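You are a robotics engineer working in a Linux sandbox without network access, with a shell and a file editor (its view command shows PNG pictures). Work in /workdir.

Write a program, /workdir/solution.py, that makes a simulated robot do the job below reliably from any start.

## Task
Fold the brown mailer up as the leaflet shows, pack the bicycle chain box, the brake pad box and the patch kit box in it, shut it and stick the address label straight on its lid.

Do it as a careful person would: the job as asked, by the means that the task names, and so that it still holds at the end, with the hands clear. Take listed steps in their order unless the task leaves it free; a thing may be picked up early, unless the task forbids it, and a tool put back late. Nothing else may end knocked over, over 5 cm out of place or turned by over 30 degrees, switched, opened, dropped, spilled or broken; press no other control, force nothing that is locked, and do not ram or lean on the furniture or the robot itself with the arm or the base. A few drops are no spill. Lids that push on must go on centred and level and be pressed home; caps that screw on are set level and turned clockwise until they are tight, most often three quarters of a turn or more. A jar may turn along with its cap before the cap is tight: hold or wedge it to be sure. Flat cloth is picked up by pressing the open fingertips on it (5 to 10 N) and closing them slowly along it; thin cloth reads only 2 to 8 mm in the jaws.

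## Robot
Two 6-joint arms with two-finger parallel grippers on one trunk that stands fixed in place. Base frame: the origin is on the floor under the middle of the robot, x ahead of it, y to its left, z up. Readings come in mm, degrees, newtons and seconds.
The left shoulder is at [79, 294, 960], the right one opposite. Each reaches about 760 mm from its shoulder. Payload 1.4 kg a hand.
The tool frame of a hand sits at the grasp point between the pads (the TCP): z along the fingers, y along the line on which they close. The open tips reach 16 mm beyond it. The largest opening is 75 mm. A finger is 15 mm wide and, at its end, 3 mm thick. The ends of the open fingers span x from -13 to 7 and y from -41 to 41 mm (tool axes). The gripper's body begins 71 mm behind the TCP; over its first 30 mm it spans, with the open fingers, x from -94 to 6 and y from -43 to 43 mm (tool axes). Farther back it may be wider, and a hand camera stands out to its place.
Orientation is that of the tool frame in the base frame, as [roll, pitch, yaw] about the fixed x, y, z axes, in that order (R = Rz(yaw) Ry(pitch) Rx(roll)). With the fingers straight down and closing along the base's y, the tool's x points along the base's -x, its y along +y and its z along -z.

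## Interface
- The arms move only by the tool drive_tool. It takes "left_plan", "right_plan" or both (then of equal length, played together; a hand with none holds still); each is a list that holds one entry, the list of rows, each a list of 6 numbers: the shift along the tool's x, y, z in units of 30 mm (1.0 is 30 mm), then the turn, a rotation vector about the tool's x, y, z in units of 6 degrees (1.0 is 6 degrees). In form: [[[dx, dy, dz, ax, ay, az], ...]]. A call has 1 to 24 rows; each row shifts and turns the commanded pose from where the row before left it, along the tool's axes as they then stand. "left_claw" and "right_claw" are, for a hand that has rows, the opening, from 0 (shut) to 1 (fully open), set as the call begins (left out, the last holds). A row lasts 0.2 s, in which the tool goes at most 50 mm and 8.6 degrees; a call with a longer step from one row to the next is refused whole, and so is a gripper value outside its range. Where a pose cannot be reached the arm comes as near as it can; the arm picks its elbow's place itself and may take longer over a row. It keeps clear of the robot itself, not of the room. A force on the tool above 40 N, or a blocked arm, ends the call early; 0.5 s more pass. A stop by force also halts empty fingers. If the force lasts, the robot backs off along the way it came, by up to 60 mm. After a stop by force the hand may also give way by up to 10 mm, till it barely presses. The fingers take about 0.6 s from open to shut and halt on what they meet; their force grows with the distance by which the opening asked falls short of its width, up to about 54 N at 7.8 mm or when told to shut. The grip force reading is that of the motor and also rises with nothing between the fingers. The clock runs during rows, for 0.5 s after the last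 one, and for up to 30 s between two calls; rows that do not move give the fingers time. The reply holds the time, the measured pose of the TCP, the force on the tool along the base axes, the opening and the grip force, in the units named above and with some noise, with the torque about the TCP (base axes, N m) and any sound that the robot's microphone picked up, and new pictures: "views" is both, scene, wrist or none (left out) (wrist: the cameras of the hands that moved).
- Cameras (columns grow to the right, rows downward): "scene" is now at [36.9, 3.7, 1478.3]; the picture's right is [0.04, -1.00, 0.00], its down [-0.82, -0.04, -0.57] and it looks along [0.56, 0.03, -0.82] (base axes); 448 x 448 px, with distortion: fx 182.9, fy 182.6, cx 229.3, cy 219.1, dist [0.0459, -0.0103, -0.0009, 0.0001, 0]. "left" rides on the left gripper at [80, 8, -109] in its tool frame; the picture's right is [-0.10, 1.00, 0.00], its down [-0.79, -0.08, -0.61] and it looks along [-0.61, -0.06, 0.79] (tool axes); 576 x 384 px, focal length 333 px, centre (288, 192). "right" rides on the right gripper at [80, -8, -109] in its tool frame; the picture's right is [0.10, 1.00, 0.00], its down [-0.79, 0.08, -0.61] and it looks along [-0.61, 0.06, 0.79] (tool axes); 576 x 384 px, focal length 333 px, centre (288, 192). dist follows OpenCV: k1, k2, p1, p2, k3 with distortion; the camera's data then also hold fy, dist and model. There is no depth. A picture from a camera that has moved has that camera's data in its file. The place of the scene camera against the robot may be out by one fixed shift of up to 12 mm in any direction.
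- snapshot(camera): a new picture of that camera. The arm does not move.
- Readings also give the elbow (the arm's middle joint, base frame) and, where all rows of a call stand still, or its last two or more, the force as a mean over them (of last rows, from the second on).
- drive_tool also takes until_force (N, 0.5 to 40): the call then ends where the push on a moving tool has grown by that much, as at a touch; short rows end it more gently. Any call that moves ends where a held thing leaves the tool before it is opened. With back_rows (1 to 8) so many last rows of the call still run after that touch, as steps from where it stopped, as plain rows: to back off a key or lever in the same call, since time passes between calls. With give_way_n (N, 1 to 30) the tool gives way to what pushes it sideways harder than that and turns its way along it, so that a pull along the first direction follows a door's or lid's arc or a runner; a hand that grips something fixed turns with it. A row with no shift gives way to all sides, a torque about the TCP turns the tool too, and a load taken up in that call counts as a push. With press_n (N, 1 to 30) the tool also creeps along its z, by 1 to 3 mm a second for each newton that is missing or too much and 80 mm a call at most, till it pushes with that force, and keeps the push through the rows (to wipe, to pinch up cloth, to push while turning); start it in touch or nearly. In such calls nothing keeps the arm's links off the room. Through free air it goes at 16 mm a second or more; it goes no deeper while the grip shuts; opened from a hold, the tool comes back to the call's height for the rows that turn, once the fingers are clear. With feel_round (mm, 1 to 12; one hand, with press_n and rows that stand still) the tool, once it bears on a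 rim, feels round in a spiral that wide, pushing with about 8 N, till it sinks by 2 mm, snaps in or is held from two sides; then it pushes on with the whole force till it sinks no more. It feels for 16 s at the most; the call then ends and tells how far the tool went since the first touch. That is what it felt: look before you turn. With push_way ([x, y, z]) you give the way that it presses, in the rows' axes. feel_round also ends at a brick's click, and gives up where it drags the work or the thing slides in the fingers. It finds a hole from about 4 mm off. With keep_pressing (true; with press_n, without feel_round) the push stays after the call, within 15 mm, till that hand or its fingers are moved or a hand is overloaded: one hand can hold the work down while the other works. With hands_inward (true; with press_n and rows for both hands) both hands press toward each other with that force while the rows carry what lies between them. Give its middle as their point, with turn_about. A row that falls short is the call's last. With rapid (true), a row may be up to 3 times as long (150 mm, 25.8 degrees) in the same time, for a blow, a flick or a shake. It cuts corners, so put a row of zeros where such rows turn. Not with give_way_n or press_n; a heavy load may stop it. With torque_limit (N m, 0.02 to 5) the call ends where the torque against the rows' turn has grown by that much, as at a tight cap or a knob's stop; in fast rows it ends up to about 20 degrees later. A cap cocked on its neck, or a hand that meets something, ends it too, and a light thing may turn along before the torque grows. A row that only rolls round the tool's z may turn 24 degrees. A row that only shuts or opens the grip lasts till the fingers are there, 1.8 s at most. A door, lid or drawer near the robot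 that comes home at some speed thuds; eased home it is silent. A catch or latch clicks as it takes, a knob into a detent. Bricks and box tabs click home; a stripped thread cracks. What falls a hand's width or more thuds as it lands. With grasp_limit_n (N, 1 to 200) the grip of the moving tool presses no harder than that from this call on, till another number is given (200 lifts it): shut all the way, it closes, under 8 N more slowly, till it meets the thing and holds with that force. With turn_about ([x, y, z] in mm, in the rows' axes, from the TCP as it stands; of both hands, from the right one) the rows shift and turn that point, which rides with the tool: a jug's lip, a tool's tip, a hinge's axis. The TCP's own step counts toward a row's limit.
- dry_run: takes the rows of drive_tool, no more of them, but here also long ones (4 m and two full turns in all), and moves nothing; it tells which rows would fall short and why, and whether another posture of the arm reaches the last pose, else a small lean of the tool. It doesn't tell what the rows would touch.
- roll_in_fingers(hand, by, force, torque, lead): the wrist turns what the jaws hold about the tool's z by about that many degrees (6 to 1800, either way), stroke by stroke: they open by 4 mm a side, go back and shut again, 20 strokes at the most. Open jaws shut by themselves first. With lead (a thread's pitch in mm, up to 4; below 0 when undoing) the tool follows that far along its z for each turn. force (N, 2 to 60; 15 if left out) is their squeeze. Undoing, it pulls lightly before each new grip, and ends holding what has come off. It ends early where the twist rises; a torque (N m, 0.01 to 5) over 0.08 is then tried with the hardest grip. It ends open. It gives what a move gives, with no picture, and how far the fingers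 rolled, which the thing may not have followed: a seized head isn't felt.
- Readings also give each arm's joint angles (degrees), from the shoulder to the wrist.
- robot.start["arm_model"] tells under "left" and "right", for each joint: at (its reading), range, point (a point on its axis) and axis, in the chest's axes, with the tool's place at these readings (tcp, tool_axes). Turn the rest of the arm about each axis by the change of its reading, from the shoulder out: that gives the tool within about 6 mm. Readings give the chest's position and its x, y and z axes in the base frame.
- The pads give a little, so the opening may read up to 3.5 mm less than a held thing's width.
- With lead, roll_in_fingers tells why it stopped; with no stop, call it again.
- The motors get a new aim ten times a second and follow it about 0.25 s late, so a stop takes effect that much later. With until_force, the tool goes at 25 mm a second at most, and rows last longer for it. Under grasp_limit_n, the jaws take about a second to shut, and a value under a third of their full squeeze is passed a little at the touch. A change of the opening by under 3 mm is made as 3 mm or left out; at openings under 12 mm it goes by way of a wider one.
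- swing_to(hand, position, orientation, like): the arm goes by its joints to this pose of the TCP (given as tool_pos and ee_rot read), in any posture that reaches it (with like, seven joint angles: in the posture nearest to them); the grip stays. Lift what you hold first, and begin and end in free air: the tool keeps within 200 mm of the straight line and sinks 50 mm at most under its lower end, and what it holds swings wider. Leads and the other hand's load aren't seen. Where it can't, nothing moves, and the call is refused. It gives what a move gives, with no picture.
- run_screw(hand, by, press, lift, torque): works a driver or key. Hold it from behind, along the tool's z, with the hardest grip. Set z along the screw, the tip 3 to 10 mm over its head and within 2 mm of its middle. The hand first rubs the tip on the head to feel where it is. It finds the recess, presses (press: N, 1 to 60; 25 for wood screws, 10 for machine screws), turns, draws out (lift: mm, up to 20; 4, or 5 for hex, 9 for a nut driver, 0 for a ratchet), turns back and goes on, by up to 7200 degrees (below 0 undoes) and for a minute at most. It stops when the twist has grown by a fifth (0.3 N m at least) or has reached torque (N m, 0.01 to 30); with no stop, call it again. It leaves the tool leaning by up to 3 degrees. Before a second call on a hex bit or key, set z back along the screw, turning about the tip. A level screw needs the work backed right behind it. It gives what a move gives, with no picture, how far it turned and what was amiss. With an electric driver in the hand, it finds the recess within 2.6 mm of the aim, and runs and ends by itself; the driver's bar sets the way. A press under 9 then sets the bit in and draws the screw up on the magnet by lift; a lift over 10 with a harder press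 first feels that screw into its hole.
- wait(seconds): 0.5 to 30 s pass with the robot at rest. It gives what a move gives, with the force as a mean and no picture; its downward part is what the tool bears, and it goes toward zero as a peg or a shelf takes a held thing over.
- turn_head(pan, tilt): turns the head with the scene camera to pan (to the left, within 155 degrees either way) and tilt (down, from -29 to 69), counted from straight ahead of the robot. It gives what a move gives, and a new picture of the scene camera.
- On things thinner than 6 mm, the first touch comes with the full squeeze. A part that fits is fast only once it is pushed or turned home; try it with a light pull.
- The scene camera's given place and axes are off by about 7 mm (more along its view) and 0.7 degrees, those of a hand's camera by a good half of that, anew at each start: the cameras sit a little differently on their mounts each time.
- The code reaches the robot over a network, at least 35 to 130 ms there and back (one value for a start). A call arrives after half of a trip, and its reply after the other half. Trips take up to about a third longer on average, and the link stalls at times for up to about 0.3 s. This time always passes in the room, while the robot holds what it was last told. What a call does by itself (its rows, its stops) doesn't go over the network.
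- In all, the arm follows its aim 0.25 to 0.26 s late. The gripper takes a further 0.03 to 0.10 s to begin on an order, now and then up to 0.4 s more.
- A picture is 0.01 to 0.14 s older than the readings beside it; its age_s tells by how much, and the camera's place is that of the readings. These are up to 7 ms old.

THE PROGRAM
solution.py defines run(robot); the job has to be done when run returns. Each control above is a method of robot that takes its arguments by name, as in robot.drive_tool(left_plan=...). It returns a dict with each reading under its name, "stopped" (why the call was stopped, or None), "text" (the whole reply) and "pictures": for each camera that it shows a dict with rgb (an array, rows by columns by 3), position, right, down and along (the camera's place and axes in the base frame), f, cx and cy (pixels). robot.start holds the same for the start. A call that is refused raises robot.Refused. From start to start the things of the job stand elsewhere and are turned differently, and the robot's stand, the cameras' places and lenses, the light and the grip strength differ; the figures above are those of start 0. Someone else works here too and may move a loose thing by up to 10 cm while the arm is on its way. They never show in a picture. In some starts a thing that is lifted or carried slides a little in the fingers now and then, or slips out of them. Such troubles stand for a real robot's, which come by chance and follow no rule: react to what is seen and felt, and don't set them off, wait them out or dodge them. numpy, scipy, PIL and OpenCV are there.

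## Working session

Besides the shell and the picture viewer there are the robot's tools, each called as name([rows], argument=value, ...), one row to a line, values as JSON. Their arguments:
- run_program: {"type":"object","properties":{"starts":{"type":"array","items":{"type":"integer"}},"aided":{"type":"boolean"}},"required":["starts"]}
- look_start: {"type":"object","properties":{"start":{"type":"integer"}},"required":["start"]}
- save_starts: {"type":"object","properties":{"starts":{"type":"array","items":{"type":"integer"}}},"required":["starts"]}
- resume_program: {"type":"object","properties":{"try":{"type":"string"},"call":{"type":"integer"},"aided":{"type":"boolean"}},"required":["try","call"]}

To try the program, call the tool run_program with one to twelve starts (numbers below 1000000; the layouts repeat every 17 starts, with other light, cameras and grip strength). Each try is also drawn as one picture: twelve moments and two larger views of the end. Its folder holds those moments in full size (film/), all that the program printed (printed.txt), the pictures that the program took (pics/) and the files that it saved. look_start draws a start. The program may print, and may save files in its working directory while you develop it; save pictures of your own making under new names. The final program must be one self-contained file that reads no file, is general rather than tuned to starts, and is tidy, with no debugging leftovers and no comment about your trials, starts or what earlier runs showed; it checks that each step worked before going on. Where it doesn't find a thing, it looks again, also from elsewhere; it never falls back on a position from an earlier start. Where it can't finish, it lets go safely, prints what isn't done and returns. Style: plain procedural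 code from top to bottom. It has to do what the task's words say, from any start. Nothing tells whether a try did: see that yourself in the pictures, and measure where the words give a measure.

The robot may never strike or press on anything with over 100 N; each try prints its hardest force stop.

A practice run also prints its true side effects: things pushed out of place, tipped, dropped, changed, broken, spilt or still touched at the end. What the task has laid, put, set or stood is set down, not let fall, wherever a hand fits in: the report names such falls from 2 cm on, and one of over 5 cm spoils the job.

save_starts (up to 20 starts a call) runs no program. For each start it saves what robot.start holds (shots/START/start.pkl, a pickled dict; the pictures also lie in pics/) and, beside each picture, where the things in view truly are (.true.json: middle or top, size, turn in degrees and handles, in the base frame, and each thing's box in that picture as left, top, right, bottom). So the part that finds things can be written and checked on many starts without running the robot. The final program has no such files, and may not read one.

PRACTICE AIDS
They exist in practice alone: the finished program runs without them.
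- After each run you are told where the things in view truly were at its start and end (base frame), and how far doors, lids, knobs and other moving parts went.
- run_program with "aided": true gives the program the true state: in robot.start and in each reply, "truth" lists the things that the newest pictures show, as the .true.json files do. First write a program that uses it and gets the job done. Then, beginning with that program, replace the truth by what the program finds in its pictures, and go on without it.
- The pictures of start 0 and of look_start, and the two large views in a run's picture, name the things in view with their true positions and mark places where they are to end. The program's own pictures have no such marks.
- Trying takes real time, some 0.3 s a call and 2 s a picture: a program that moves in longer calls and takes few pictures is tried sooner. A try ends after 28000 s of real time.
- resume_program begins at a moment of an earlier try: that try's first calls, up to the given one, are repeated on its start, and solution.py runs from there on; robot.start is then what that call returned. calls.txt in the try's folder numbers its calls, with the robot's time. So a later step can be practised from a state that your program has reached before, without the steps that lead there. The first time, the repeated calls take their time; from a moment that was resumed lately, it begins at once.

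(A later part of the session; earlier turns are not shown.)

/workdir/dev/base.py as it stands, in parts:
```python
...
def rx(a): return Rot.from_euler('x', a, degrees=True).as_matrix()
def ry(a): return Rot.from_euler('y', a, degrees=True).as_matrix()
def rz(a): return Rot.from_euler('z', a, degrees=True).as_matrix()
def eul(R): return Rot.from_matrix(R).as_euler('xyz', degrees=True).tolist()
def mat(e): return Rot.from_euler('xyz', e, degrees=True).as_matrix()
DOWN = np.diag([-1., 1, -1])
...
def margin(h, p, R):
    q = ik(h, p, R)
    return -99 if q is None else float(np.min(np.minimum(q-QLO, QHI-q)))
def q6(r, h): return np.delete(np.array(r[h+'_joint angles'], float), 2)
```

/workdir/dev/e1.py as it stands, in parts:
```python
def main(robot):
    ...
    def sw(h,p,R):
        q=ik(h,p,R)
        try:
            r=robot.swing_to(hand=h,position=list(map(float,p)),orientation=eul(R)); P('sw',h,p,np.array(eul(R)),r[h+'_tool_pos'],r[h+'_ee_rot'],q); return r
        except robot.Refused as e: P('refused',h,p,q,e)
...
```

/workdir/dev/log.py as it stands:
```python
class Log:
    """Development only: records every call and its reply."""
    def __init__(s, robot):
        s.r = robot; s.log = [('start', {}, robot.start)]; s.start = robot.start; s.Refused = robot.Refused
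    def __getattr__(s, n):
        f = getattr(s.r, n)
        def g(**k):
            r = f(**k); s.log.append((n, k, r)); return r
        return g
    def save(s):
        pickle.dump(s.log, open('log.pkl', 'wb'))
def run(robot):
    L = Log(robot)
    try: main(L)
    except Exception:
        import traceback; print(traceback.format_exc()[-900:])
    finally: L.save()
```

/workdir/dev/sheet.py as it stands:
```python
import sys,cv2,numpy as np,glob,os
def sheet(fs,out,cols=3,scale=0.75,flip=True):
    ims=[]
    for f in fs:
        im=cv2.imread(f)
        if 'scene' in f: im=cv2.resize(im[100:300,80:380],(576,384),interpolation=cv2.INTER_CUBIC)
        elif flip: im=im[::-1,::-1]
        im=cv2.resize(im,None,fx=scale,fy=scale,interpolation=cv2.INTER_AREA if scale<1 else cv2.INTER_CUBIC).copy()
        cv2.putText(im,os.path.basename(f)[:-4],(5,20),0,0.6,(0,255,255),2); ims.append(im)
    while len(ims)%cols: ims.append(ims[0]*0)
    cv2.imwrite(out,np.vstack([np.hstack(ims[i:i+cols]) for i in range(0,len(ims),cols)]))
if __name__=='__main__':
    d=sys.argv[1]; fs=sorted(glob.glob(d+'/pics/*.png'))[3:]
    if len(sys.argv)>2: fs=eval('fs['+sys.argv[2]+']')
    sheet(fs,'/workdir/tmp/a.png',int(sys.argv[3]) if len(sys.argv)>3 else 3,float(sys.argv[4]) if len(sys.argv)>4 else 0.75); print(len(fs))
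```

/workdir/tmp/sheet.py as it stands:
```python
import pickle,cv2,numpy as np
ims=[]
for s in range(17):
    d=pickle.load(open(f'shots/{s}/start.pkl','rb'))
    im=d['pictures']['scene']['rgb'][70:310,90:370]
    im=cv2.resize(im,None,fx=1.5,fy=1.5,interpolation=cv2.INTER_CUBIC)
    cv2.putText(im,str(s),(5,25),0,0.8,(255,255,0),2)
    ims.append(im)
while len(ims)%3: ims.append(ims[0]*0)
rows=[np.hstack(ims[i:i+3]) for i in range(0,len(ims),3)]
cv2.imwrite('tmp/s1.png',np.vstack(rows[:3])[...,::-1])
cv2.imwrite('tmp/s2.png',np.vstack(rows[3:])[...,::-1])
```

View /workdir/tmp/a.png

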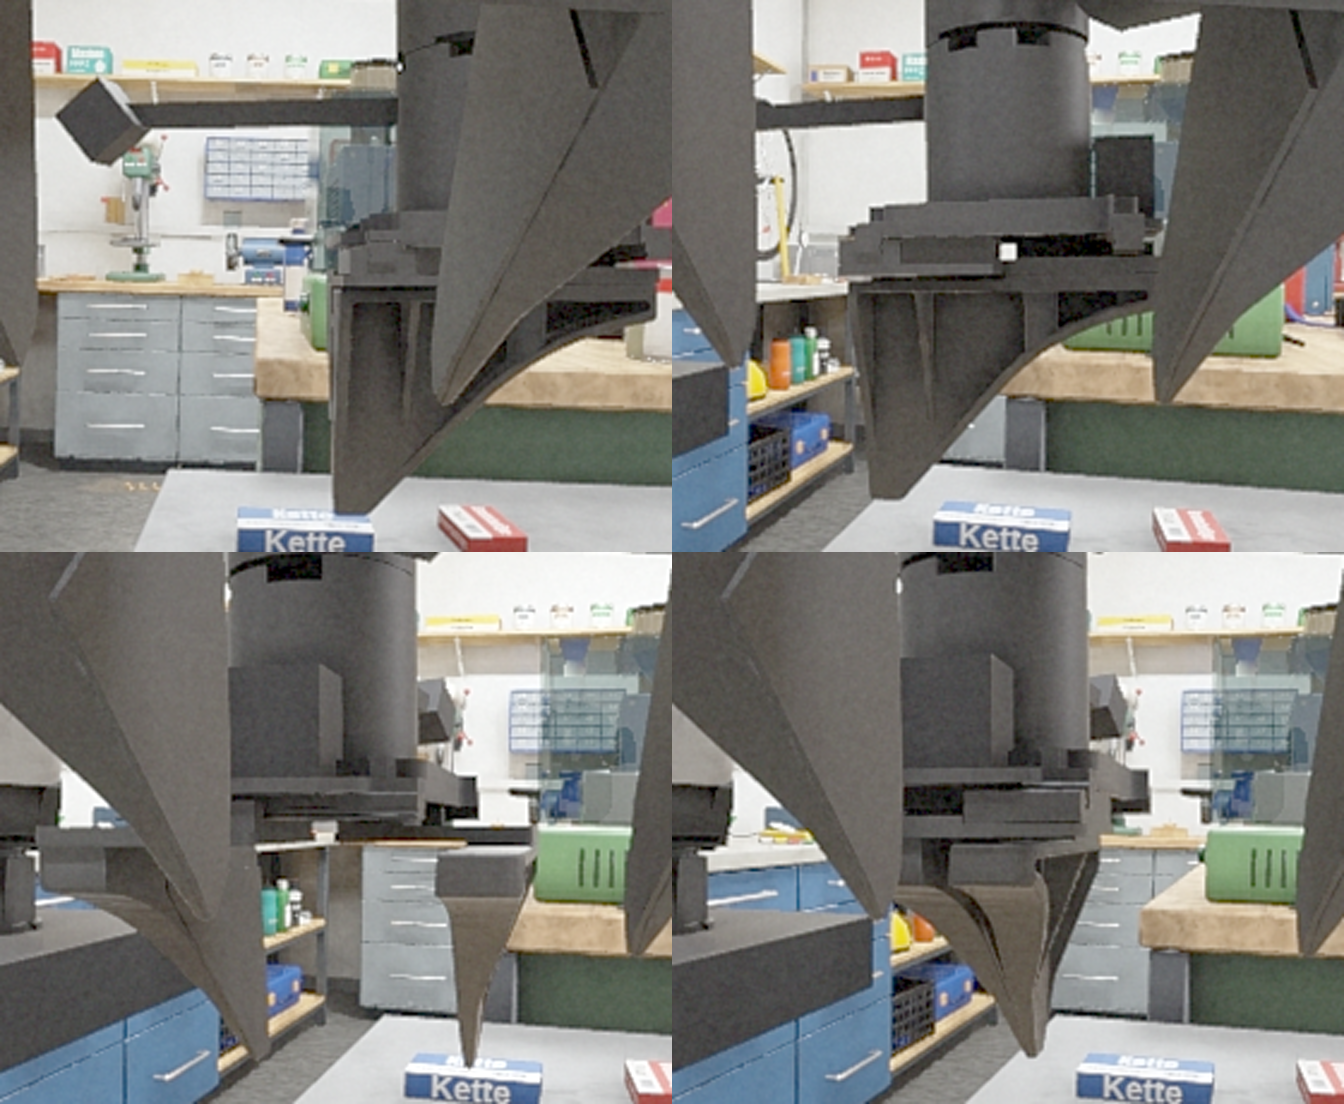

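View /workdir/tmp/b.png

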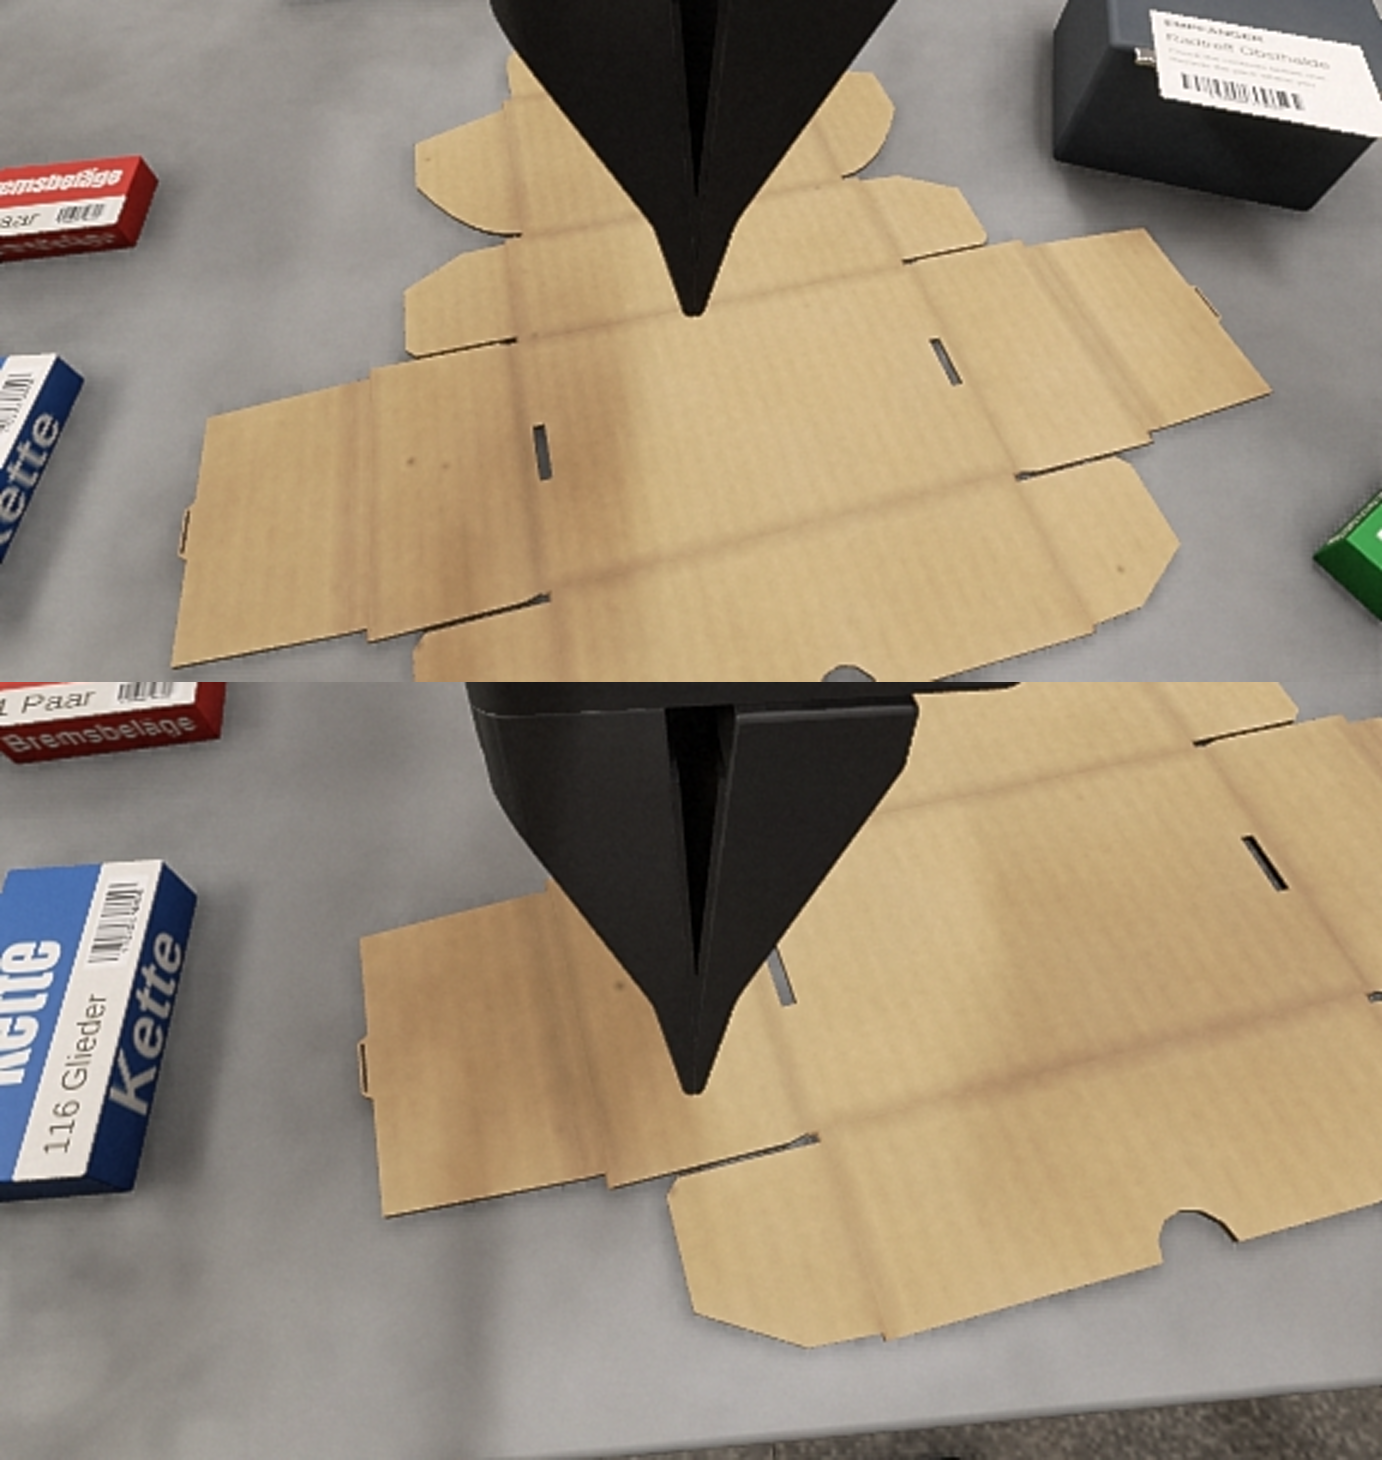

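```bash
cd /workdir; cat > tmp/t.py <<'E'
import sys; sys.path.insert(0,'/workdir/dev')
from base import *
L=pickle.load(open('runs/004_start16/log.pkl','rb'))
pics=[r['pictures']['left'] for n,k,r in L[1:] if 'left' in r.get('pictures',{})]
p=pics[1]
def raw(u,v): return np.array([575-((u+.5)/2.4-.5), 383-((v+.5)/2.4-.5+100)])
obs=np.array([raw(*a) for a in [(208,417),(172,667),(372,368),(368,640),(1020,240),(1153,442),(1143,228),(1271,391),(540,426),(545,479),(936,340),(957,384)]])
def model(x):
    Lx,w1,w2,sx,sy=x; o=143.3
    return np.array([(-Lx,w2),(-Lx,-w2),(-o,w1),(-o,-w1),(o,w1),(o,-w1),(Lx,w2),(Lx,-w2),(-sx,sy),(-sx,-sy),(sx,sy),(sx,-sy)])
Rm=rz(-80); tm=np.array([437,65,751.5])
Rc=np.array([p['right'],p['down'],p['along']]); 
def cam(x): return Rot.from_rotvec(x[:3]).as_matrix()@Rc, p['position']+x[3:6]
def proj(x,Q):
    R,c=cam(x); W=np.c_[Q,np.zeros(len(Q))]@Rm.T+tm; C=(W-c)@R.T
    return C[:,:2]/C[:,2:]*p['f']+[p['cx']-.5,p['cy']-.5]
s=least_squares(lambda x:(proj(x[:6],model(x[6:]))-obs).ravel(),[0]*6+[203,49,46,82,10])
np.set_printoptions(precision=2); print(np.degrees(s.x[:3]),s.x[3:],s.fun)
S=3; X,Y=np.meshgrid(np.arange(-220,220,1/S),np.arange(270,-120,-1/S))
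def rect(img,x):
    uv=proj(x,np.c_[X.ravel(),Y.ravel()]).astype(np.float32)
    return cv2.remap(img,uv[:,0].reshape(X.shape),uv[:,1].reshape(X.shape),cv2.INTER_CUBIC)
# carry the same correction to the other views, then align them to the first by ECC
x0=s.x[:6].copy(); ref=rect(p['rgb'],x0); outs=[]
def chroma(a): a=a.astype(np.float32); return (a[...,0]-a[...,2])/(a.sum(2)+20)
acc=ref.astype(np.float32); 
def valid(a): return cv2.erode((a.max(2)>70).astype(np.uint8),np.ones((25,25)))>0
W=valid(ref).astype(np.float32); acc*=W[...,None]
for i in (0,2,5,6,3,8,7,4):
    p=pics[i]; Rc=np.array([p['right'],p['down'],p['along']])
    cur=acc/np.maximum(W,1e-6)[...,None]; cm=np.clip(chroma(cur),0.02,0.14)
    sub=(slice(None,None,4),slice(None,None,4)); Q=np.c_[X[sub].ravel(),Y[sub].ravel()]
    x=x0.copy()
    for sg in (6,2,0.7):
        im=cv2.GaussianBlur(np.clip(chroma(p['rgb']),0.02,0.14),(0,0),sg); rf=cv2.GaussianBlur(cm,(0,0),sg*2)[sub]
        ok=cv2.erode((p['rgb'].max(2)>70).astype(np.uint8),np.ones((9,9)),borderValue=0).astype(np.float32)
        from scipy.ndimage import map_coordinates as mc
        uv=proj(x,Q); m=(mc(ok,uv.T[::-1],order=1)>.99)&(cv2.erode((W>0).astype(np.uint8),np.ones((15,15)))[sub].ravel()>0)&(np.abs(Q[:,0])<215)
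        x=least_squares(lambda x:mc(im,proj(x,Q[m]).T[::-1],order=1,mode='nearest')-rf.ravel()[m],x,x_scale=[.003]*3+[1]*3,diff_step=None,loss='soft_l1',f_scale=.02).x
    print(i,np.degrees(x[:3]),x[3:])
    r=rect(p['rgb'],x); w=valid(r).astype(np.float32); d=np.linalg.norm(np.dstack([X,Y,0*X])@Rm.T+tm-p['position'],axis=2); w*=(300/d)**8
    acc+=r*w[...,None]; W+=w
out=(acc/np.maximum(W,1e-6)[...,None]).astype(np.uint8); cv2.imwrite('tmp/blank.png',out[...,::-1])
for x in range(-200,201,20):
    cv2.line(out,((x+220)*S,0),((x+220)*S,8),(255,0,0)); cv2.putText(out,str(x),((x+220)*S-12,22),0,.4,(255,0,0))
    for y in range(-120,271,20): cv2.circle(out,((x+220)*S,(270-y)*S),1,(0,0,255),-1)
for y in range(-120,271,20): cv2.putText(out,str(y),(2,(270-y)*S+4),0,.4,(255,0,0))
cv2.imwrite('tmp/a.png',out[...,::-1])
E
python3 tmp/t.py
```

```text
[ 2.27 -0.29  1.6 ] [ -5.17  -4.02  -4.6  202.63  50.4   43.21  81.84  10.43] [-0.1  -0.09  0.1   0.27  0.45 -0.25 -0.53 -0.34 -0.13  0.13  0.13  0.18  0.1  -0.28 -0.29 -0.4   0.56  0.02 -0.35  0.41  0.45  0.15 -0.26  0.16]
0 [ 2.24 -0.23  1.72] [-4.42 -3.56 -4.34]
2 [ 2.38 -0.18  1.76] [-3.84 -2.3  -5.06]
5 [21.32 -7.37  3.81] [ -57.83   12.29 -118.42]
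6 [ 3.12 -0.62  1.28] [-8.26 -4.48 -7.65]
3 [3.26 0.23 1.89] [-3.82 -2.9  -2.2 ]
8 [ 1.01 -0.3   1.15] [-11.75   0.    -8.9 ]
7 [7.73 0.51 2.11] [ 2.68 -3.14  6.15]
4 [4.17 0.76 2.72] [-0.59  2.27  2.75]
```

View /workdir/tmp/a.png

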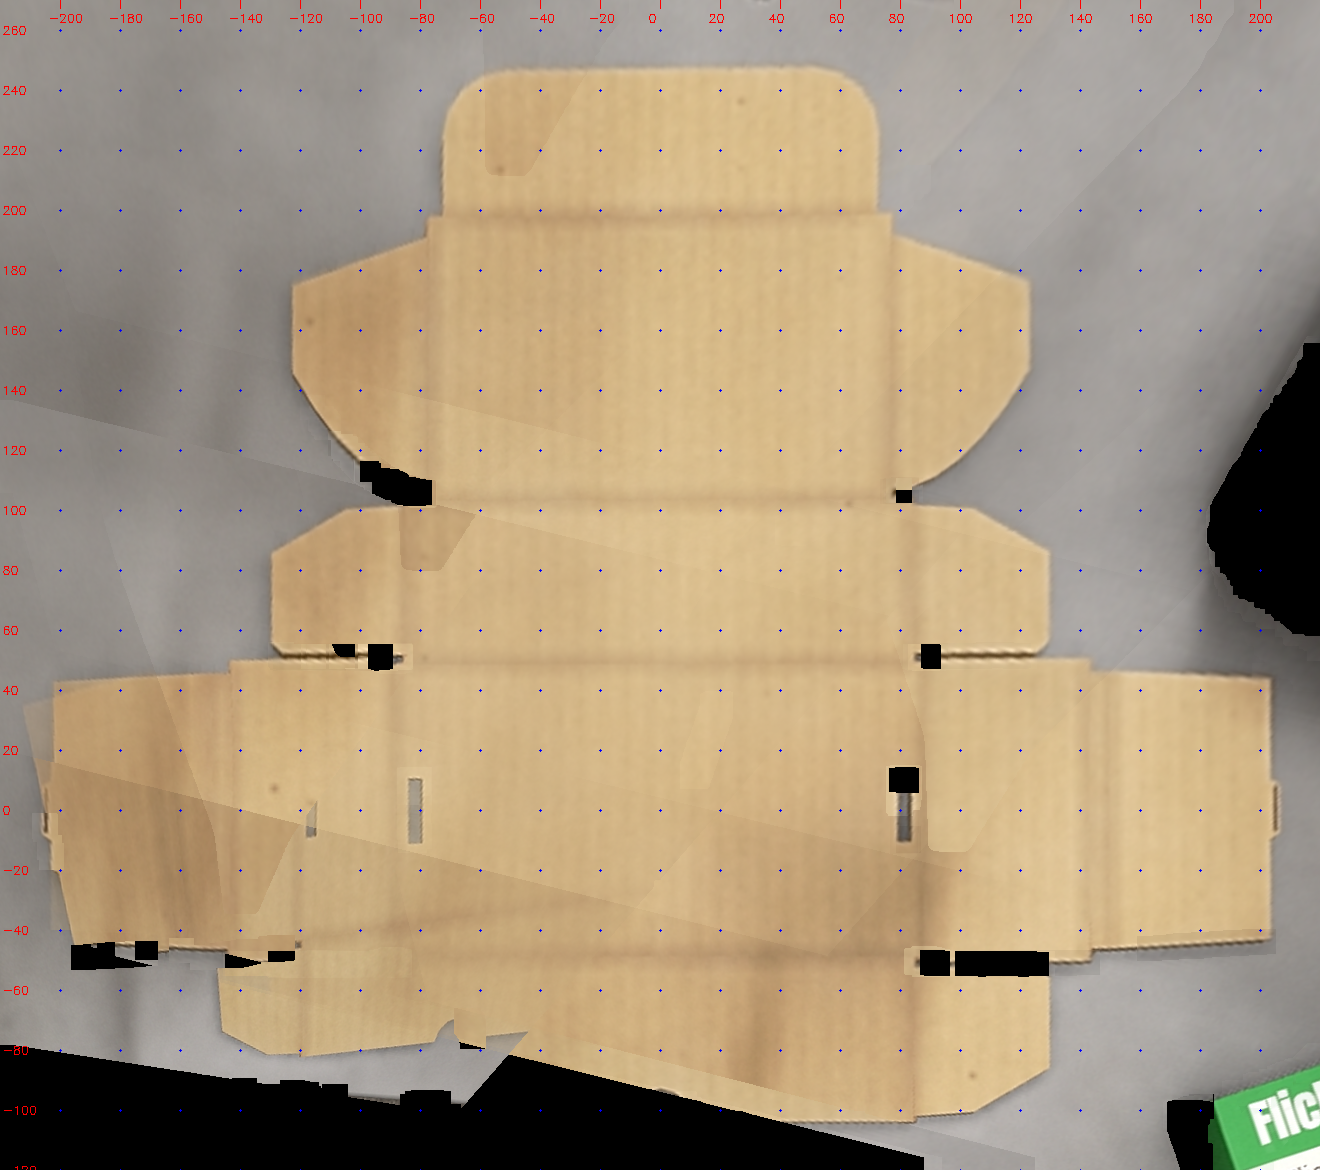

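```bash
cd /workdir
cat > dev/e2.py <<'E'
def main(robot):
    rng=np.random.default_rng(1)
    m=[t for t in robot.start['truth'] if t['name']=='brown mailer'][0]
    c=np.array(m['centre'])
    park={'left':[230,480,980],'right':[260,-450,980]}
    for h in park: robot.swing_to(hand=h,position=park[h],orientation=eul(DOWN))
    robot.drive_tool(left_plan=[[[0]*6]*2],right_plan=[[[0]*6]*2],left_claw=0,right_claw=0,views='scene')
    for h in park:
        s=1 if h=='left' else -1
        n=0
        while n<26:
            R=rz(-s*rng.uniform(-30,110))@ry(-rng.uniform(-15,40))@rx(rng.uniform(-40,40))@DOWN
            look=R@np.array([-0.45,0,0.89]); 
            if look[2]>-0.55: continue
            cam=c+[30,0,0]+rng.uniform(-50,50,3)*[1,1,0]-look*rng.uniform(280,380)
            p=cam-R@np.array([80,0,-109])
            if p[2]<860 or margin(h,p,R)<8 or p[0]<230: continue
            try: robot.swing_to(hand=h,position=p.tolist(),orientation=eul(R))
            except robot.Refused as e: continue
            robot.wait(seconds=0.5)
            robot.snapshot(camera=h); n+=1
        robot.swing_to(hand=h,position=park[h],orientation=eul(DOWN))
E
cat dev/base.py dev/e2.py dev/log.py > solution.py
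```

```text
(no output)
```

run_program(starts=[1,15,16], aided=true)

```text
start 1: the program ran to its end; ended at 127 s after 161 calls; force stops 0; side effects: none; picture: runs/005_start1/film.png
truly, at the start (base frame, mm): brown mailer middle [370.0, -9.0, 751.0], turned -98.0 degrees; bicycle chain box middle [367.0, 281.0, 760.0], turned -141.0 degrees; brown mailer inside top [374.0, -10.0, 753.0], turned -98.0 degrees; brake pad box middle [512.0, 241.0, 759.0], turned -166.0 degrees; patch kit box middle [328.0, -309.0, 760.0], turned 170.0 degrees; address label middle [419.0, -367.0, 826.0], turned -91.0 degrees; brown mailer left front ear middle [311.0, 106.0, 751.0], turned to -0.0 degrees (shut 90.0, open 0.0); brown mailer left outer wall middle [386.0, 105.0, 751.0], turned to -0.0 degrees (shut 90.0, open 0.0); brown mailer left wall top middle [391.0, 136.0, 751.0], turned to -0.0 degrees (shut 90.0, open 0.0); brown mailer left inner wall middle [395.0, 166.0, 751.0], turned to -0.0 degrees (shut 90.0, open 0.0); brown mailer right outer wall middle [353.0, -124.0, 751.0], turned to -0.0 degrees (shut 90.0, open 0.0); brown mailer right front ear middle [281.0, -104.0, 751.0], turned to -0.0 degrees (shut 90.0, open 0.0); brown mailer right wall top middle [349.0, -155.0, 751.0], turned to -0.0 degrees (shut 90.0, open 0.0); brown mailer right inner wall middle [345.0, -185.0, 751.0], turned to -0.0 degrees (shut 90.0, open 0.0); brown mailer front wall middle [294.0, 1.0, 751.0], turned to 0.0 degrees (shut 90.0, open 0.0); brown mailer left back ear middle [459.0, 85.0, 751.0], turned to 0.0 degrees (shut 90.0, open 0.0)
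truly, at the end (base frame, mm): brown mailer middle [370.0, -9.0, 751.0], turned -98.0 degrees; bicycle chain box middle [367.0, 281.0, 760.0], turned -141.0 degrees; brown mailer inside top [374.0, -10.0, 753.0], turned -98.0 degrees; brake pad box middle [512.0, 241.0, 759.0], turned -166.0 degrees; patch kit box middle [328.0, -309.0, 760.0], turned 170.0 degrees; address label middle [419.0, -367.0, 826.0], turned -91.0 degrees; paint shaker start button middle [383.0, 570.0, 910.0], slid to -0.0 (shut 0.0, open 3.0); shaker hood middle [461.0, 640.0, 1065.0], turned to -0.0 degrees (shut 0.0, open 100.0); label feeder middle [472.0, -369.0, 787.0], turned -91.0 degrees; shaker carriage middle [490.0, 640.0, 971.0], slid to 0.0 (shut -12.0, open 12.0); brown mailer right inner wall middle [345.0, -185.0, 751.0], turned to -0.0 degrees (shut 90.0, open 0.0); brown mailer right wall top middle [349.0, -155.0, 751.0], turned to -0.0 degrees (shut 90.0, open 0.0); brown mailer right outer wall middle [353.0, -124.0, 751.0], turned to -0.0 degrees (shut 90.0, open 0.0); brown mailer right front ear middle [281.0, -104.0, 751.0], turned to -0.0 degrees (shut 90.0, open 0.0); brown mailer left inner wall middle [395.0, 166.0, 751.0], turned to -0.0 degrees (shut 90.0, open 0.0); brown mailer right back ear middle [429.0, -125.0, 751.0], turned to 0.0 degrees (shut 90.0, open 0.0)
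truly, parts that move: brown mailer left front ear turns from 90 (shut) to 0 (open) degrees: -0 at the start, -0 to -0 on the way, -0 at the end; brown mailer left outer wall turns from 90 (shut) to 0 (open) degrees: -0 at the start, -0 to -0 on the way, -0 at the end; brown mailer left wall top turns from 90 (shut) to 0 (open) degrees: -0 at the start, -0 to -0 on the way, -0 at the end; brown mailer left inner wall turns from 90 (shut) to 0 (open) degrees: -0 at the start, -0 to -0 on the way, -0 at the end; brown mailer right outer wall turns from 90 (shut) to 0 (open) degrees: -0 at the start, -0 to -0 on the way, -0 at the end; brown mailer right front ear turns from 90 (shut) to 0 (open) degrees: -0 at the start, -0 to -0 on the way, -0 at the end; brown mailer right wall top turns from 90 (shut) to 0 (open) degrees: -0 at the start, -0 to -0 on the way, -0 at the end; brown mailer right inner wall turns from 90 (shut) to 0 (open) degrees: -0 at the start, -0 to -0 on the way, -0 at the end

start 15: the program ran to its end; ended at 141 s after 161 calls; force stops 1, the hardest at 116 N; side effects: none; picture: runs/005_start15/film.png
truly, at the start (base frame, mm): brown mailer middle [424.0, 14.0, 751.0], turned -76.0 degrees; bicycle chain box middle [395.0, 282.0, 760.0], turned -135.0 degrees; brown mailer inside top [428.0, 15.0, 753.0], turned -76.0 degrees; brake pad box middle [511.0, 257.0, 759.0], turned -126.0 degrees; patch kit box middle [389.0, -343.0, 760.0], turned 155.0 degrees; address label middle [590.0, -299.0, 826.0], turned -68.0 degrees; brown mailer left front ear middle [325.0, 99.0, 751.0], turned to -0.0 degrees (shut 90.0, open 0.0); brown mailer right front ear middle [377.0, -107.0, 751.0], turned to -0.0 degrees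 (shut 90.0, open 0.0); brown mailer left outer wall middle [396.0, 127.0, 751.0], turned to -0.0 degrees (shut 90.0, open 0.0); brown mailer left wall top middle [388.0, 157.0, 751.0], turned to -0.0 degrees (shut 90.0, open 0.0); brown mailer left inner wall middle [381.0, 186.0, 751.0], turned to -0.0 degrees (shut 90.0, open 0.0); brown mailer front wall middle [350.0, -5.0, 751.0], turned to 0.0 degrees (shut 90.0, open 0.0); brown mailer right outer wall middle [453.0, -98.0, 751.0], turned to -0.0 degrees (shut 90.0, open 0.0); brown mailer right wall top middle [460.0, -128.0, 751.0], turned to -0.0 degrees (shut 90.0, open 0.0); brown mailer left back ear middle [471.0, 135.0, 751.0], turned to 0.0 degrees (shut 90.0, open 0.0); brown mailer right inner wall middle [467.0, -157.0, 751.0], turned to -0.0 degrees (shut 90.0, open 0.0)
truly, at the end (base frame, mm): brown mailer middle [424.0, 14.0, 751.0], turned -76.0 degrees; bicycle chain box middle [395.0, 282.0, 760.0], turned -135.0 degrees; brown mailer inside top [428.0, 15.0, 753.0], turned -76.0 degrees; brake pad box middle [511.0, 257.0, 759.0], turned -126.0 degrees; patch kit box middle [389.0, -343.0, 760.0], turned 155.0 degrees; address label middle [590.0, -299.0, 826.0], turned -68.0 degrees; shaker hood middle [511.0, 590.0, 1065.0], turned to -0.0 degrees (shut 0.0, open 100.0); shaker carriage middle [540.0, 590.0, 971.0], slid to 0.0 (shut -12.0, open 12.0); brown mailer left inner wall middle [381.0, 186.0, 751.0], turned to -0.0 degrees (shut 90.0, open 0.0); brown mailer left wall top middle [388.0, 157.0, 751.0], turned to -0.0 degrees (shut 90.0, open 0.0); brown mailer left outer wall middle [396.0, 127.0, 751.0], turned to -0.0 degrees (shut 90.0, open 0.0); brown mailer left back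 ear middle [471.0, 135.0, 751.0], turned to 0.0 degrees (shut 90.0, open 0.0); brown mailer left front ear middle [325.0, 99.0, 751.0], turned to -0.0 degrees (shut 90.0, open 0.0); brown mailer left lid wing middle [547.0, 145.0, 751.0], turned to 0.0 degrees (shut 90.0, open 0.0); brown mailer right inner wall middle [467.0, -157.0, 751.0], turned to -0.0 degrees (shut 90.0, open 0.0); brown mailer right front ear middle [377.0, -107.0, 751.0], turned to -0.0 degrees (shut 90.0, open 0.0)
truly, parts that move: brown mailer left front ear turns from 90 (shut) to 0 (open) degrees: -0 at the start, -0 to -0 on the way, -0 at the end; brown mailer right front ear turns from 90 (shut) to 0 (open) degrees: -0 at the start, -0 to -0 on the way, -0 at the end; brown mailer left outer wall turns from 90 (shut) to 0 (open) degrees: -0 at the start, -0 to -0 on the way, -0 at the end; brown mailer left wall top turns from 90 (shut) to 0 (open) degrees: -0 at the start, -0 to -0 on the way, -0 at the end; brown mailer left inner wall turns from 90 (shut) to 0 (open) degrees: -0 at the start, -0 to -0 on the way, -0 at the end; brown mailer front wall turns from 90 (shut) to 0 (open) degrees: 0 at the start, 0 to 0 on the way, 0 at the end; brown mailer right outer wall turns from 90 (shut) to 0 (open) degrees: -0 at the start, -0 to -0 on the way, -0 at the end; brown mailer right wall top turns from 90 (shut) to 0 (open) degrees: -0 at the start, -0 to -0 on the way, -0 at the end

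start 16: the program ran to its end; ended at 135 s after 161 calls; force stops 0; side effects: none; picture: runs/005_start16/film.png
truly, at the start (base frame, mm): brown mailer middle [437.0, 65.0, 751.0], turned -80.0 degrees; bicycle chain box middle [420.0, 349.0, 760.0], turned 0.0 degrees; brown mailer inside top [441.0, 66.0, 753.0], turned -80.0 degrees; brake pad box middle [551.0, 368.0, 759.0], turned -85.0 degrees; patch kit box middle [367.0, -165.0, 760.0], turned -62.0 degrees; address label middle [537.0, -157.0, 826.0], turned -111.0 degrees; paint shaker start button middle [433.0, 670.0, 910.0], slid to -0.0 (shut 0.0, open 3.0); shaker hood middle [511.0, 740.0, 1065.0], turned to -0.0 degrees (shut 0.0, open 100.0); brown mailer left inner wall middle [407.0, 239.0, 751.0], turned to -0.0 degrees (shut 90.0, open 0.0); shaker carriage middle [540.0, 740.0, 971.0], slid to 0.0 (shut -12.0, open 12.0); brown mailer left wall top middle [412.0, 210.0, 751.0], turned to -0.0 degrees (shut 90.0, open 0.0); brown mailer right inner wall middle [466.0, -109.0, 751.0], turned to -0.0 degrees (shut 90.0, open 0.0); brown mailer left front ear middle [345.0, 157.0, 751.0], turned to -0.0 degrees (shut 90.0, open 0.0); label feeder middle [586.0, -176.0, 787.0], turned -111.0 degrees; brown mailer left outer wall middle [418.0, 179.0, 751.0], turned to -0.0 degrees (shut 90.0, open 0.0); brown mailer right front ear middle [380.0, -52.0, 751.0], turned to -0.0 degrees (shut 90.0, open 0.0)
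truly, at the end (base frame, mm): brown mailer middle [437.0, 65.0, 751.0], turned -80.0 degrees; bicycle chain box middle [420.0, 349.0, 760.0], turned 0.0 degrees; brown mailer inside top [441.0, 66.0, 753.0], turned -80.0 degrees; brake pad box middle [551.0, 368.0, 759.0], turned -85.0 degrees; patch kit box middle [367.0, -165.0, 760.0], turned -62.0 degrees; address label middle [537.0, -157.0, 826.0], turned -111.0 degrees; brown mailer left inner wall middle [407.0, 239.0, 751.0], turned to -0.0 degrees (shut 90.0, open 0.0); shaker hood middle [511.0, 740.0, 1065.0], turned to -0.0 degrees (shut 0.0, open 100.0); brown mailer left wall top middle [412.0, 210.0, 751.0], turned to -0.0 degrees (shut 90.0, open 0.0); shaker carriage middle [540.0, 740.0, 971.0], slid to 0.0 (shut -12.0, open 12.0); brown mailer left front ear middle [345.0, 157.0, 751.0], turned to -0.0 degrees (shut 90.0, open 0.0); brown mailer left outer wall middle [418.0, 179.0, 751.0], turned to -0.0 degrees (shut 90.0, open 0.0)
truly, parts that move: paint shaker start button slides from 0 (shut) to 3 (open) mm: -0 at the start, -0 to -0 on the way, -0 at the end; shaker hood turns from 0 (shut) to 100 (open) degrees: -0 at the start, -0 to -0 on the way, -0 at the end; brown mailer left inner wall turns from 90 (shut) to 0 (open) degrees: -0 at the start, -0 to -0 on the way, -0 at the end; shaker carriage slides from -12 (shut) to 12 (open) mm: 0 at the start, 0 to 0 on the way, 0 at the end; brown mailer left wall top turns from 90 (shut) to 0 (open) degrees: -0 at the start, -0 to -0 on the way, -0 at the end; brown mailer right inner wall turns from 90 (shut) to 0 (open) degrees: -0 at the start, -0 to -0 on the way, -0 at the end; brown mailer left front ear turns from 90 (shut) to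 0 (open) degrees: -0 at the start, -0 to -0 on the way, -0 at the end; brown mailer left outer wall turns from 90 (shut) to 0 (open) degrees: -0 at the start, -0 to -0 on the way, -0 at the end
```

```bash
cd /workdir; cat > dev/vis.py <<'E'
from scipy.ndimage import map_coordinates
HALF = [(0,-93.5),(5,-94.8),(8.7,-98.5),(10,-103.5),(85,-103.5),(85,-102),(104,-101),(129.5,-86),(129.5,-56),(127,-52.5),(129.5,-50.4),(143.3,-50.4),(143.3,-46),(203,-43.3),
        (203,-9),(206,-8),(206,8),(203,9),(203,43.3),(143.3,46),(143.3,50.4),(129.5,50.4),(127,52.5),(129.5,56),(129.5,86),(104,101),(85,102),(80,104),(80,108),(90,111),(101,118),(113,132),
        (123,147),(123,176),(77,191.5),(77,198.5),(72.5,198.5),(72.5,225),(70,235),(63,243.5),(50,247.5),(0,247.5)]
OUTLINE = np.array(HALF + [(-x, y) for x, y in HALF[-2:0:-1]], float)
def samples(poly, step=5., trim=2., least=9.):
    P, N = [], []
    for a, b in zip(poly, np.roll(poly, -1, 0)):
        l = np.linalg.norm(b-a)
        if l < least: continue
        t = (b-a)/l
        for s in np.linspace(trim, l-trim, max(2, int(l/step))):
            P.append(a+s*t); N.append([t[1], -t[0]])
    return np.array(P), np.array(N)
def cam_of(pic): return np.array([pic['right'], pic['down'], pic['along']]).T, np.array(pic['position'], float)
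def project(pic, R, c, W):
    C = (W-c)@R; z = np.maximum(C[:, 2:], 1.); x = C[:, :2]/z
    if 'dist' in pic:
        k1, k2, p1, p2, k3 = pic['dist']; r2 = np.minimum((x*x).sum(1), 4); u, v = x.T; g = 1+r2*(k1+r2*(k2+r2*k3))
        x = np.c_[u*g+2*p1*u*v+p2*(r2+2*u*u), v*g+p1*(r2+2*v*v)+2*p2*u*v]
    return x*[pic['f'], pic.get('fy', pic['f'])]+[pic['cx']-.5, pic['cy']-.5]
def at(img, uv): return map_coordinates(img, [uv[..., 1], uv[..., 0]], order=1, mode='nearest')
def brownness(pic):
    a = cv2.GaussianBlur(pic['rgb'].astype(np.float32), (0, 0), 0.6)
    return (a[..., 0]-a[..., 2])/(a.sum(2)+30)
def free_mask(pic):
    dark = (cv2.GaussianBlur(pic['rgb'].max(2), (0, 0), 1) < 75).astype(np.uint8)
    dark = cv2.morphologyEx(dark, cv2.MORPH_OPEN, np.ones((5, 5)))
    return cv2.erode(1-dark, np.ones((9, 9)), borderValue=0).astype(np.float32)
def fit_flat(pic, R, c, Rm, tm):
    """camera pose from the flat outline"""
    B = brownness(pic); ok = free_mask(pic)
    lift = lambda Q: np.c_[Q, np.zeros(len(Q))]@Rm.T+tm
    P, N = samples(OUTLINE); W = lift(P); W2 = lift(P+N)
    lo, hi = np.percentile(B[ok > 0], [20, 85]); M = np.clip((B-(lo+hi)/2)/(hi-lo)*4, -1, 1)*ok
    Wi, Wo = lift(P-4*N), lift(P+4*N)
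    Ms = cv2.GaussianBlur(M, (0, 0), 2); best = None
    for roll in (-6, -3, 0, 3, 6):
        R1 = R@rz(roll); ui, uo = project(pic, R1, c, Wi), project(pic, R1, c, Wo)
        g = np.arange(-48, 49, 3.); D = np.stack(np.meshgrid(g, g), -1).reshape(-1, 1, 2)
        f = lambda u: map_coordinates(Ms, [u[..., 1], u[..., 0]], order=0, cval=0)
        sc = (f(ui+D)-f(uo+D)).sum(1); k = sc.argmax()
        if best is None or sc[k] > best[0]: best = sc[k], R1@Rot.from_rotvec([D[k, 0, 1]/pic['f'], -D[k, 0, 0]/pic['f'], 0]).as_matrix()
    R = best[1]
    for rng in (16, 10, 6, 4, 3):
        u = project(pic, R, c, W); t = project(pic, R, c, lift(P+N[:, ::-1]*[-1, 1]))-u; n = np.c_[t[:, 1], -t[:, 0]]; n /= np.linalg.norm(n, axis=1)[:, None]+1e-9
        n *= np.sign((n*(project(pic, R, c, W2)-u)).sum(1))[:, None]
        s = np.arange(-rng-2, rng+2.1, 0.5); uv = u[:, None]+n[:, None]*s[None, :, None]
        v = at(B, uv); good = at(ok, uv) > .99
        d = (v[:, :-6]-v[:, 6:])*(good[:, :-6] & good[:, 6:]); ss = s[3:-3]; k = np.clip(d.argmax(1), 2, len(ss)-3); i = np.arange(len(k))
        w = np.stack([np.maximum(d[i, k+j]-.6*d[i, k], 0) for j in range(-2, 3)], 1); off = ss[k]+(w@np.arange(-1, 1.1, .5))/(w.sum(1)+1e-9)
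        m = (d[i, k] > .35*(hi-lo)) & good[i, k] & good[i, k+6]
        if m.sum() < 20: return None
        tgt = u+n*off[:, None]
        res = lambda x: ((project(pic, R@Rot.from_rotvec(x[:3]).as_matrix(), c+x[3:], W[m])-tgt[m])*n[m]).sum(1)
        sol = least_squares(lambda x: np.r_[res(x), x[:3]*5, x[3:]/60], np.zeros(6), loss='cauchy', f_scale=rng/5, x_scale=[.003]*3+[1]*3)
        R = R@Rot.from_rotvec(sol.x[:3]).as_matrix(); c = c+sol.x[3:]; e = res(sol.x)
    return R, c, e, P[m], N[m], tgt[m], n[m]
E
cat > tmp/t.py <<'E'
import sys; exec(open('/workdir/dev/base.py').read()); exec(open('/workdir/dev/vis.py').read())
out=[]
for s in (1,15,16):
  L=pickle.load(open(f'runs/005_start{s}/log.pkl','rb'))
  m=[t for t in L[0][2]['truth'] if t['name']=='brown mailer'][0]
  Rm=rz(m['yaw']); tm=np.array(m['centre'])+[0,0,.5]
  for i,(n,k,r) in enumerate(L):
    if r['stopped']: print(s,i,n,k,r['stopped'],L[i-1][2]['left_tool_pos'],r['left_tool_pos'],r['right_tool_pos'])
    if n=='snapshot':
        h=k['camera']; pic=r['pictures'][h]; R,c=cam_of(pic); f=fit_flat(pic,R,c,Rm,tm)
        if f is None: print('none'); continue
        out.append(dict(s=s,h=h,i=i,q=q6(L[i-1][2],h),qprev=q6(L[i-3][2],h),R0=R,c0=c,fit=f,f=pic['f'],Rm=Rm,tm=tm,p=np.array(L[i-1][2][h+'_tool_pos']),Rt=mat(L[i-1][2][h+'_ee_rot'])))
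        o=out[-1]
        if s==16 and len(out)%2: 
            dR=f[0]@R.T; tcp=f[1]+dR@(o['p']-c)
            print(h,o['q'].round(),len(f[2]),np.round(np.median(abs(f[2])),2),'rot(tool)',np.degrees(o['Rt'].T@Rot.from_matrix(dR).as_rotvec()),'dcam',f[1]-c,'dtcp',tcp-o['p'])
pickle.dump(out,open('tmp/cal.pkl','wb'))
E
python3 tmp/t.py
```

```text
1 4 swing_to {'hand': 'left', 'position': [441.5786180695472, 65.11658340566963, 880.9641097262596], 'orientation': [-166.37853731992737, 14.597882227060312, 104.50816478552709]} stopped (left hand): the arm was blocked; the commanded pose is now the measured one [231.3, 482.8, 979.6] [285.0, 454.3, 978.2] [260.8, -450.4, 979.5]Traceback (most recent call last):
  File "/workdir/tmp/t.py", line 12, in <module>
    out.append(dict(s=s,h=h,i=i,q=q6(L[i-1][2],h),qprev=q6(L[i-3][2],h),R0=R,c0=c,fit=f,f=pic['f'],Rm=Rm,tm=tm,p=np.array(L[i-1][2][h+'_tool_pos']),Rt=mat(L[i-1][2][h+'_ee_rot'])))
                                                        ~~^^^^^^^^^^^^^
  File "<string>", line 47, in q6
KeyError: 'left_joint angles'
```

```bash
cd /workdir; python3 - <<'E'
import pickle
L=pickle.load(open(f'runs/005_start15/log.pkl','rb'))
for i in (1,3,4,5,6): print(L[i][0],list(L[i][2].keys()))
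print(L[5][2]['text'])
for i,(n,k,r) in enumerate(L):
    if r['stopped']: print(i,n,k,r['text'][:700])
E
```

```text
swing_to ['stopped', 'text', 'time', 'left_tool_pos', 'left_ee_rot', 'left_wrist_force', 'left_ft_torque', 'left_width', 'left_gripper_force', 'left_joint angles', 'left_elbow', 'right_tool_pos', 'right_ee_rot', 'right_wrist_force', 'right_ft_torque', 'right_width', 'right_gripper_force', 'right_joint angles', 'right_elbow', 'chest position', 'chest axes', 'head pan, tilt', 'truth', 'pictures']
drive_tool ['stopped', 'text', 'time', 'left_tool_pos', 'left_ee_rot', 'left_wrist_force', 'left_mean force', 'left_ft_torque', 'left_width', 'left_gripper_force', 'left_joint angles', 'left_elbow', 'right_tool_pos', 'right_ee_rot', 'right_wrist_force', 'right_mean force', 'right_ft_torque', 'right_width', 'right_gripper_force', 'right_joint angles', 'right_elbow', "left joints allow a turn about the tool's z of", "right joints allow a turn about the tool's z of", 'chest position', 'chest axes', 'head pan, tilt', 'truth', 'pictures']
swing_to ['stopped', 'text', 'time', 'left_tool_pos', 'left_ee_rot', 'left_wrist_force', 'left_ft_torque', 'left_width', 'left_gripper_force', 'left_joint angles', 'left_elbow', 'right_tool_pos', 'right_ee_rot', 'right_wrist_force', 'right_ft_torque', 'right_width', 'right_gripper_force', 'right_joint angles', 'right_elbow', 'the left forearm leant on something, up to 25 N', 'chest position', 'chest axes', 'head pan, tilt', 'stops so far', 'stopped (left hand)', 'truth', 'pictures']
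wait ['stopped', 'text', 'time', 'left_tool_pos', 'left_ee_rot', 'left_wrist_force', 'left_mean force', 'left_ft_torque', 'left_width', 'left_gripper_force', 'left_joint angles', 'left_elbow', 'right_tool_pos', 'right_ee_rot', 'right_wrist_force', 'right_mean force', 'right_ft_torque', 'right_width', 'right_gripper_force', 'right_joint angles', 'right_elbow', 'chest position', 'chest axes', 'head pan, tilt', 'stops so far', 'truth', 'pictures']
snapshot ['stopped', 'text', 'taken', 'truth', 'pictures']
time: 7.0
left_tool_pos: [340.6, 421.6, 956.8]
left_ee_rot: [-176.9, 7.3, 148.0]
left_wrist_force: [0.3, -1.0, -0.1]
left_mean force: [0.92, -0.35, 0.52]
left_ft_torque: [0.0, 0.02, 0.02]
left_width: 0.0
left_gripper_force: 0.1
left_joint angles: [-21.1, 11.4, 0.0, 96.3, 70.3, 82.3, -53.2]
left_elbow: [127.9, 325.8, 1218.8]
right_tool_pos: [261.0, -450.7, 979.1]
right_ee_rot: [-179.9, 0.0, -179.8]
right_wrist_force: [0.2, -0.7, 0.2]
right_mean force: [0.21, 0.14, 0.18]
right_ft_torque: [-0.04, 0.0, 0.02]
right_width: 0.0
right_gripper_force: 43.0
right_joint angles: [-31.5, 3.3, 0.0, 101.4, 75.3, 90.1, -31.7]
right_elbow: [89.9, -318.1, 1224.1]
chest position: [-0.2, 0.1, 959.9]
chest axes: [[1.0, 0.0, 0.0], [0.0, 1.0, 0.0], [0.0, 0.0, 1.0]]
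head pan, tilt: [-5.7, 58.0]
stops so far: 1, the hardest at 116 N
4 swing_to {'hand': 'left', 'position': [456.9301173737015, 119.13646515991847, 890.4931068693619], 'orientation': [176.70185155620524, 24.86344674254435, 75.36799288706986]} time: 5.8
left_tool_pos: [340.8, 421.4, 956.7]
left_ee_rot: [-176.9, 7.3, 148.0]
left_wrist_force: [0.8, -0.1, 2.2]
left_ft_torque: [-0.01, 0.06, -0.04]
left_width: 0.0
left_gripper_force: 0.0
left_joint angles: [-21.0, 11.5, 0.0, 96.3, 70.3, 82.3, -53.1]
left_elbow: [127.9, 325.8, 1218.8]
right_tool_pos: [261.3, -450.5, 979.1]
right_ee_rot: [-179.8, -0.1, -179.7]
right_wrist_force: [1.2, -2.0, 0.4]
right_ft_torque: [-0.03, -0.02, 0.05]
right_width: 0.0
right_gripper_force: 42.3
right_joint angles: [-31.4, 3.3, 0.0, 101.4, 75.2, 90.2, -31.7]
right_elbow: [89.9, -318.1, 1224.1]
the left forearm leant on something, up to 25 N
chest position: [-0.2, -0.0, 959.9]
chest axes: [[1.0, -0.0001, 0.0]
82 swing_to {'hand': 'left', 'position': [230, 480, 980], 'orientation': [180.0, 0.0, 180.0]} time: 73.2
left_tool_pos: [351.2, 423.3, 972.2]
left_ee_rot: [176.3, 2.4, -175.9]
left_wrist_force: [-1.0, 0.0, -1.5]
left_ft_torque: [0.01, -0.01, 0.0]
left_width: 0.0
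left_gripper_force: 0.1
left_joint angles: [-19.3, 15.9, 0.0, 88.0, 72.9, 93.0, -15.2]
left_elbow: [147.0, 329.9, 1213.9]
right_tool_pos: [261.3, -449.9, 979.1]
right_ee_rot: [-179.9, -0.1, -179.7]
right_wrist_force: [-1.8, 0.5, -0.8]
right_ft_torque: [-0.01, 0.02, 0.01]
right_width: 0.0
right_gripper_force: 43.5
right_joint angles: [-31.3, 3.3, 0.0, 101.4, 75.3, 90.1, -31.6]
right_elbow: [89.9, -318.1, 1224.1]
the left forearm leant on something, up to 65 N
chest position: [-0.2, 0.1, 959.9]
chest axes: [[1.0, 0.0001, 0.0], 
```

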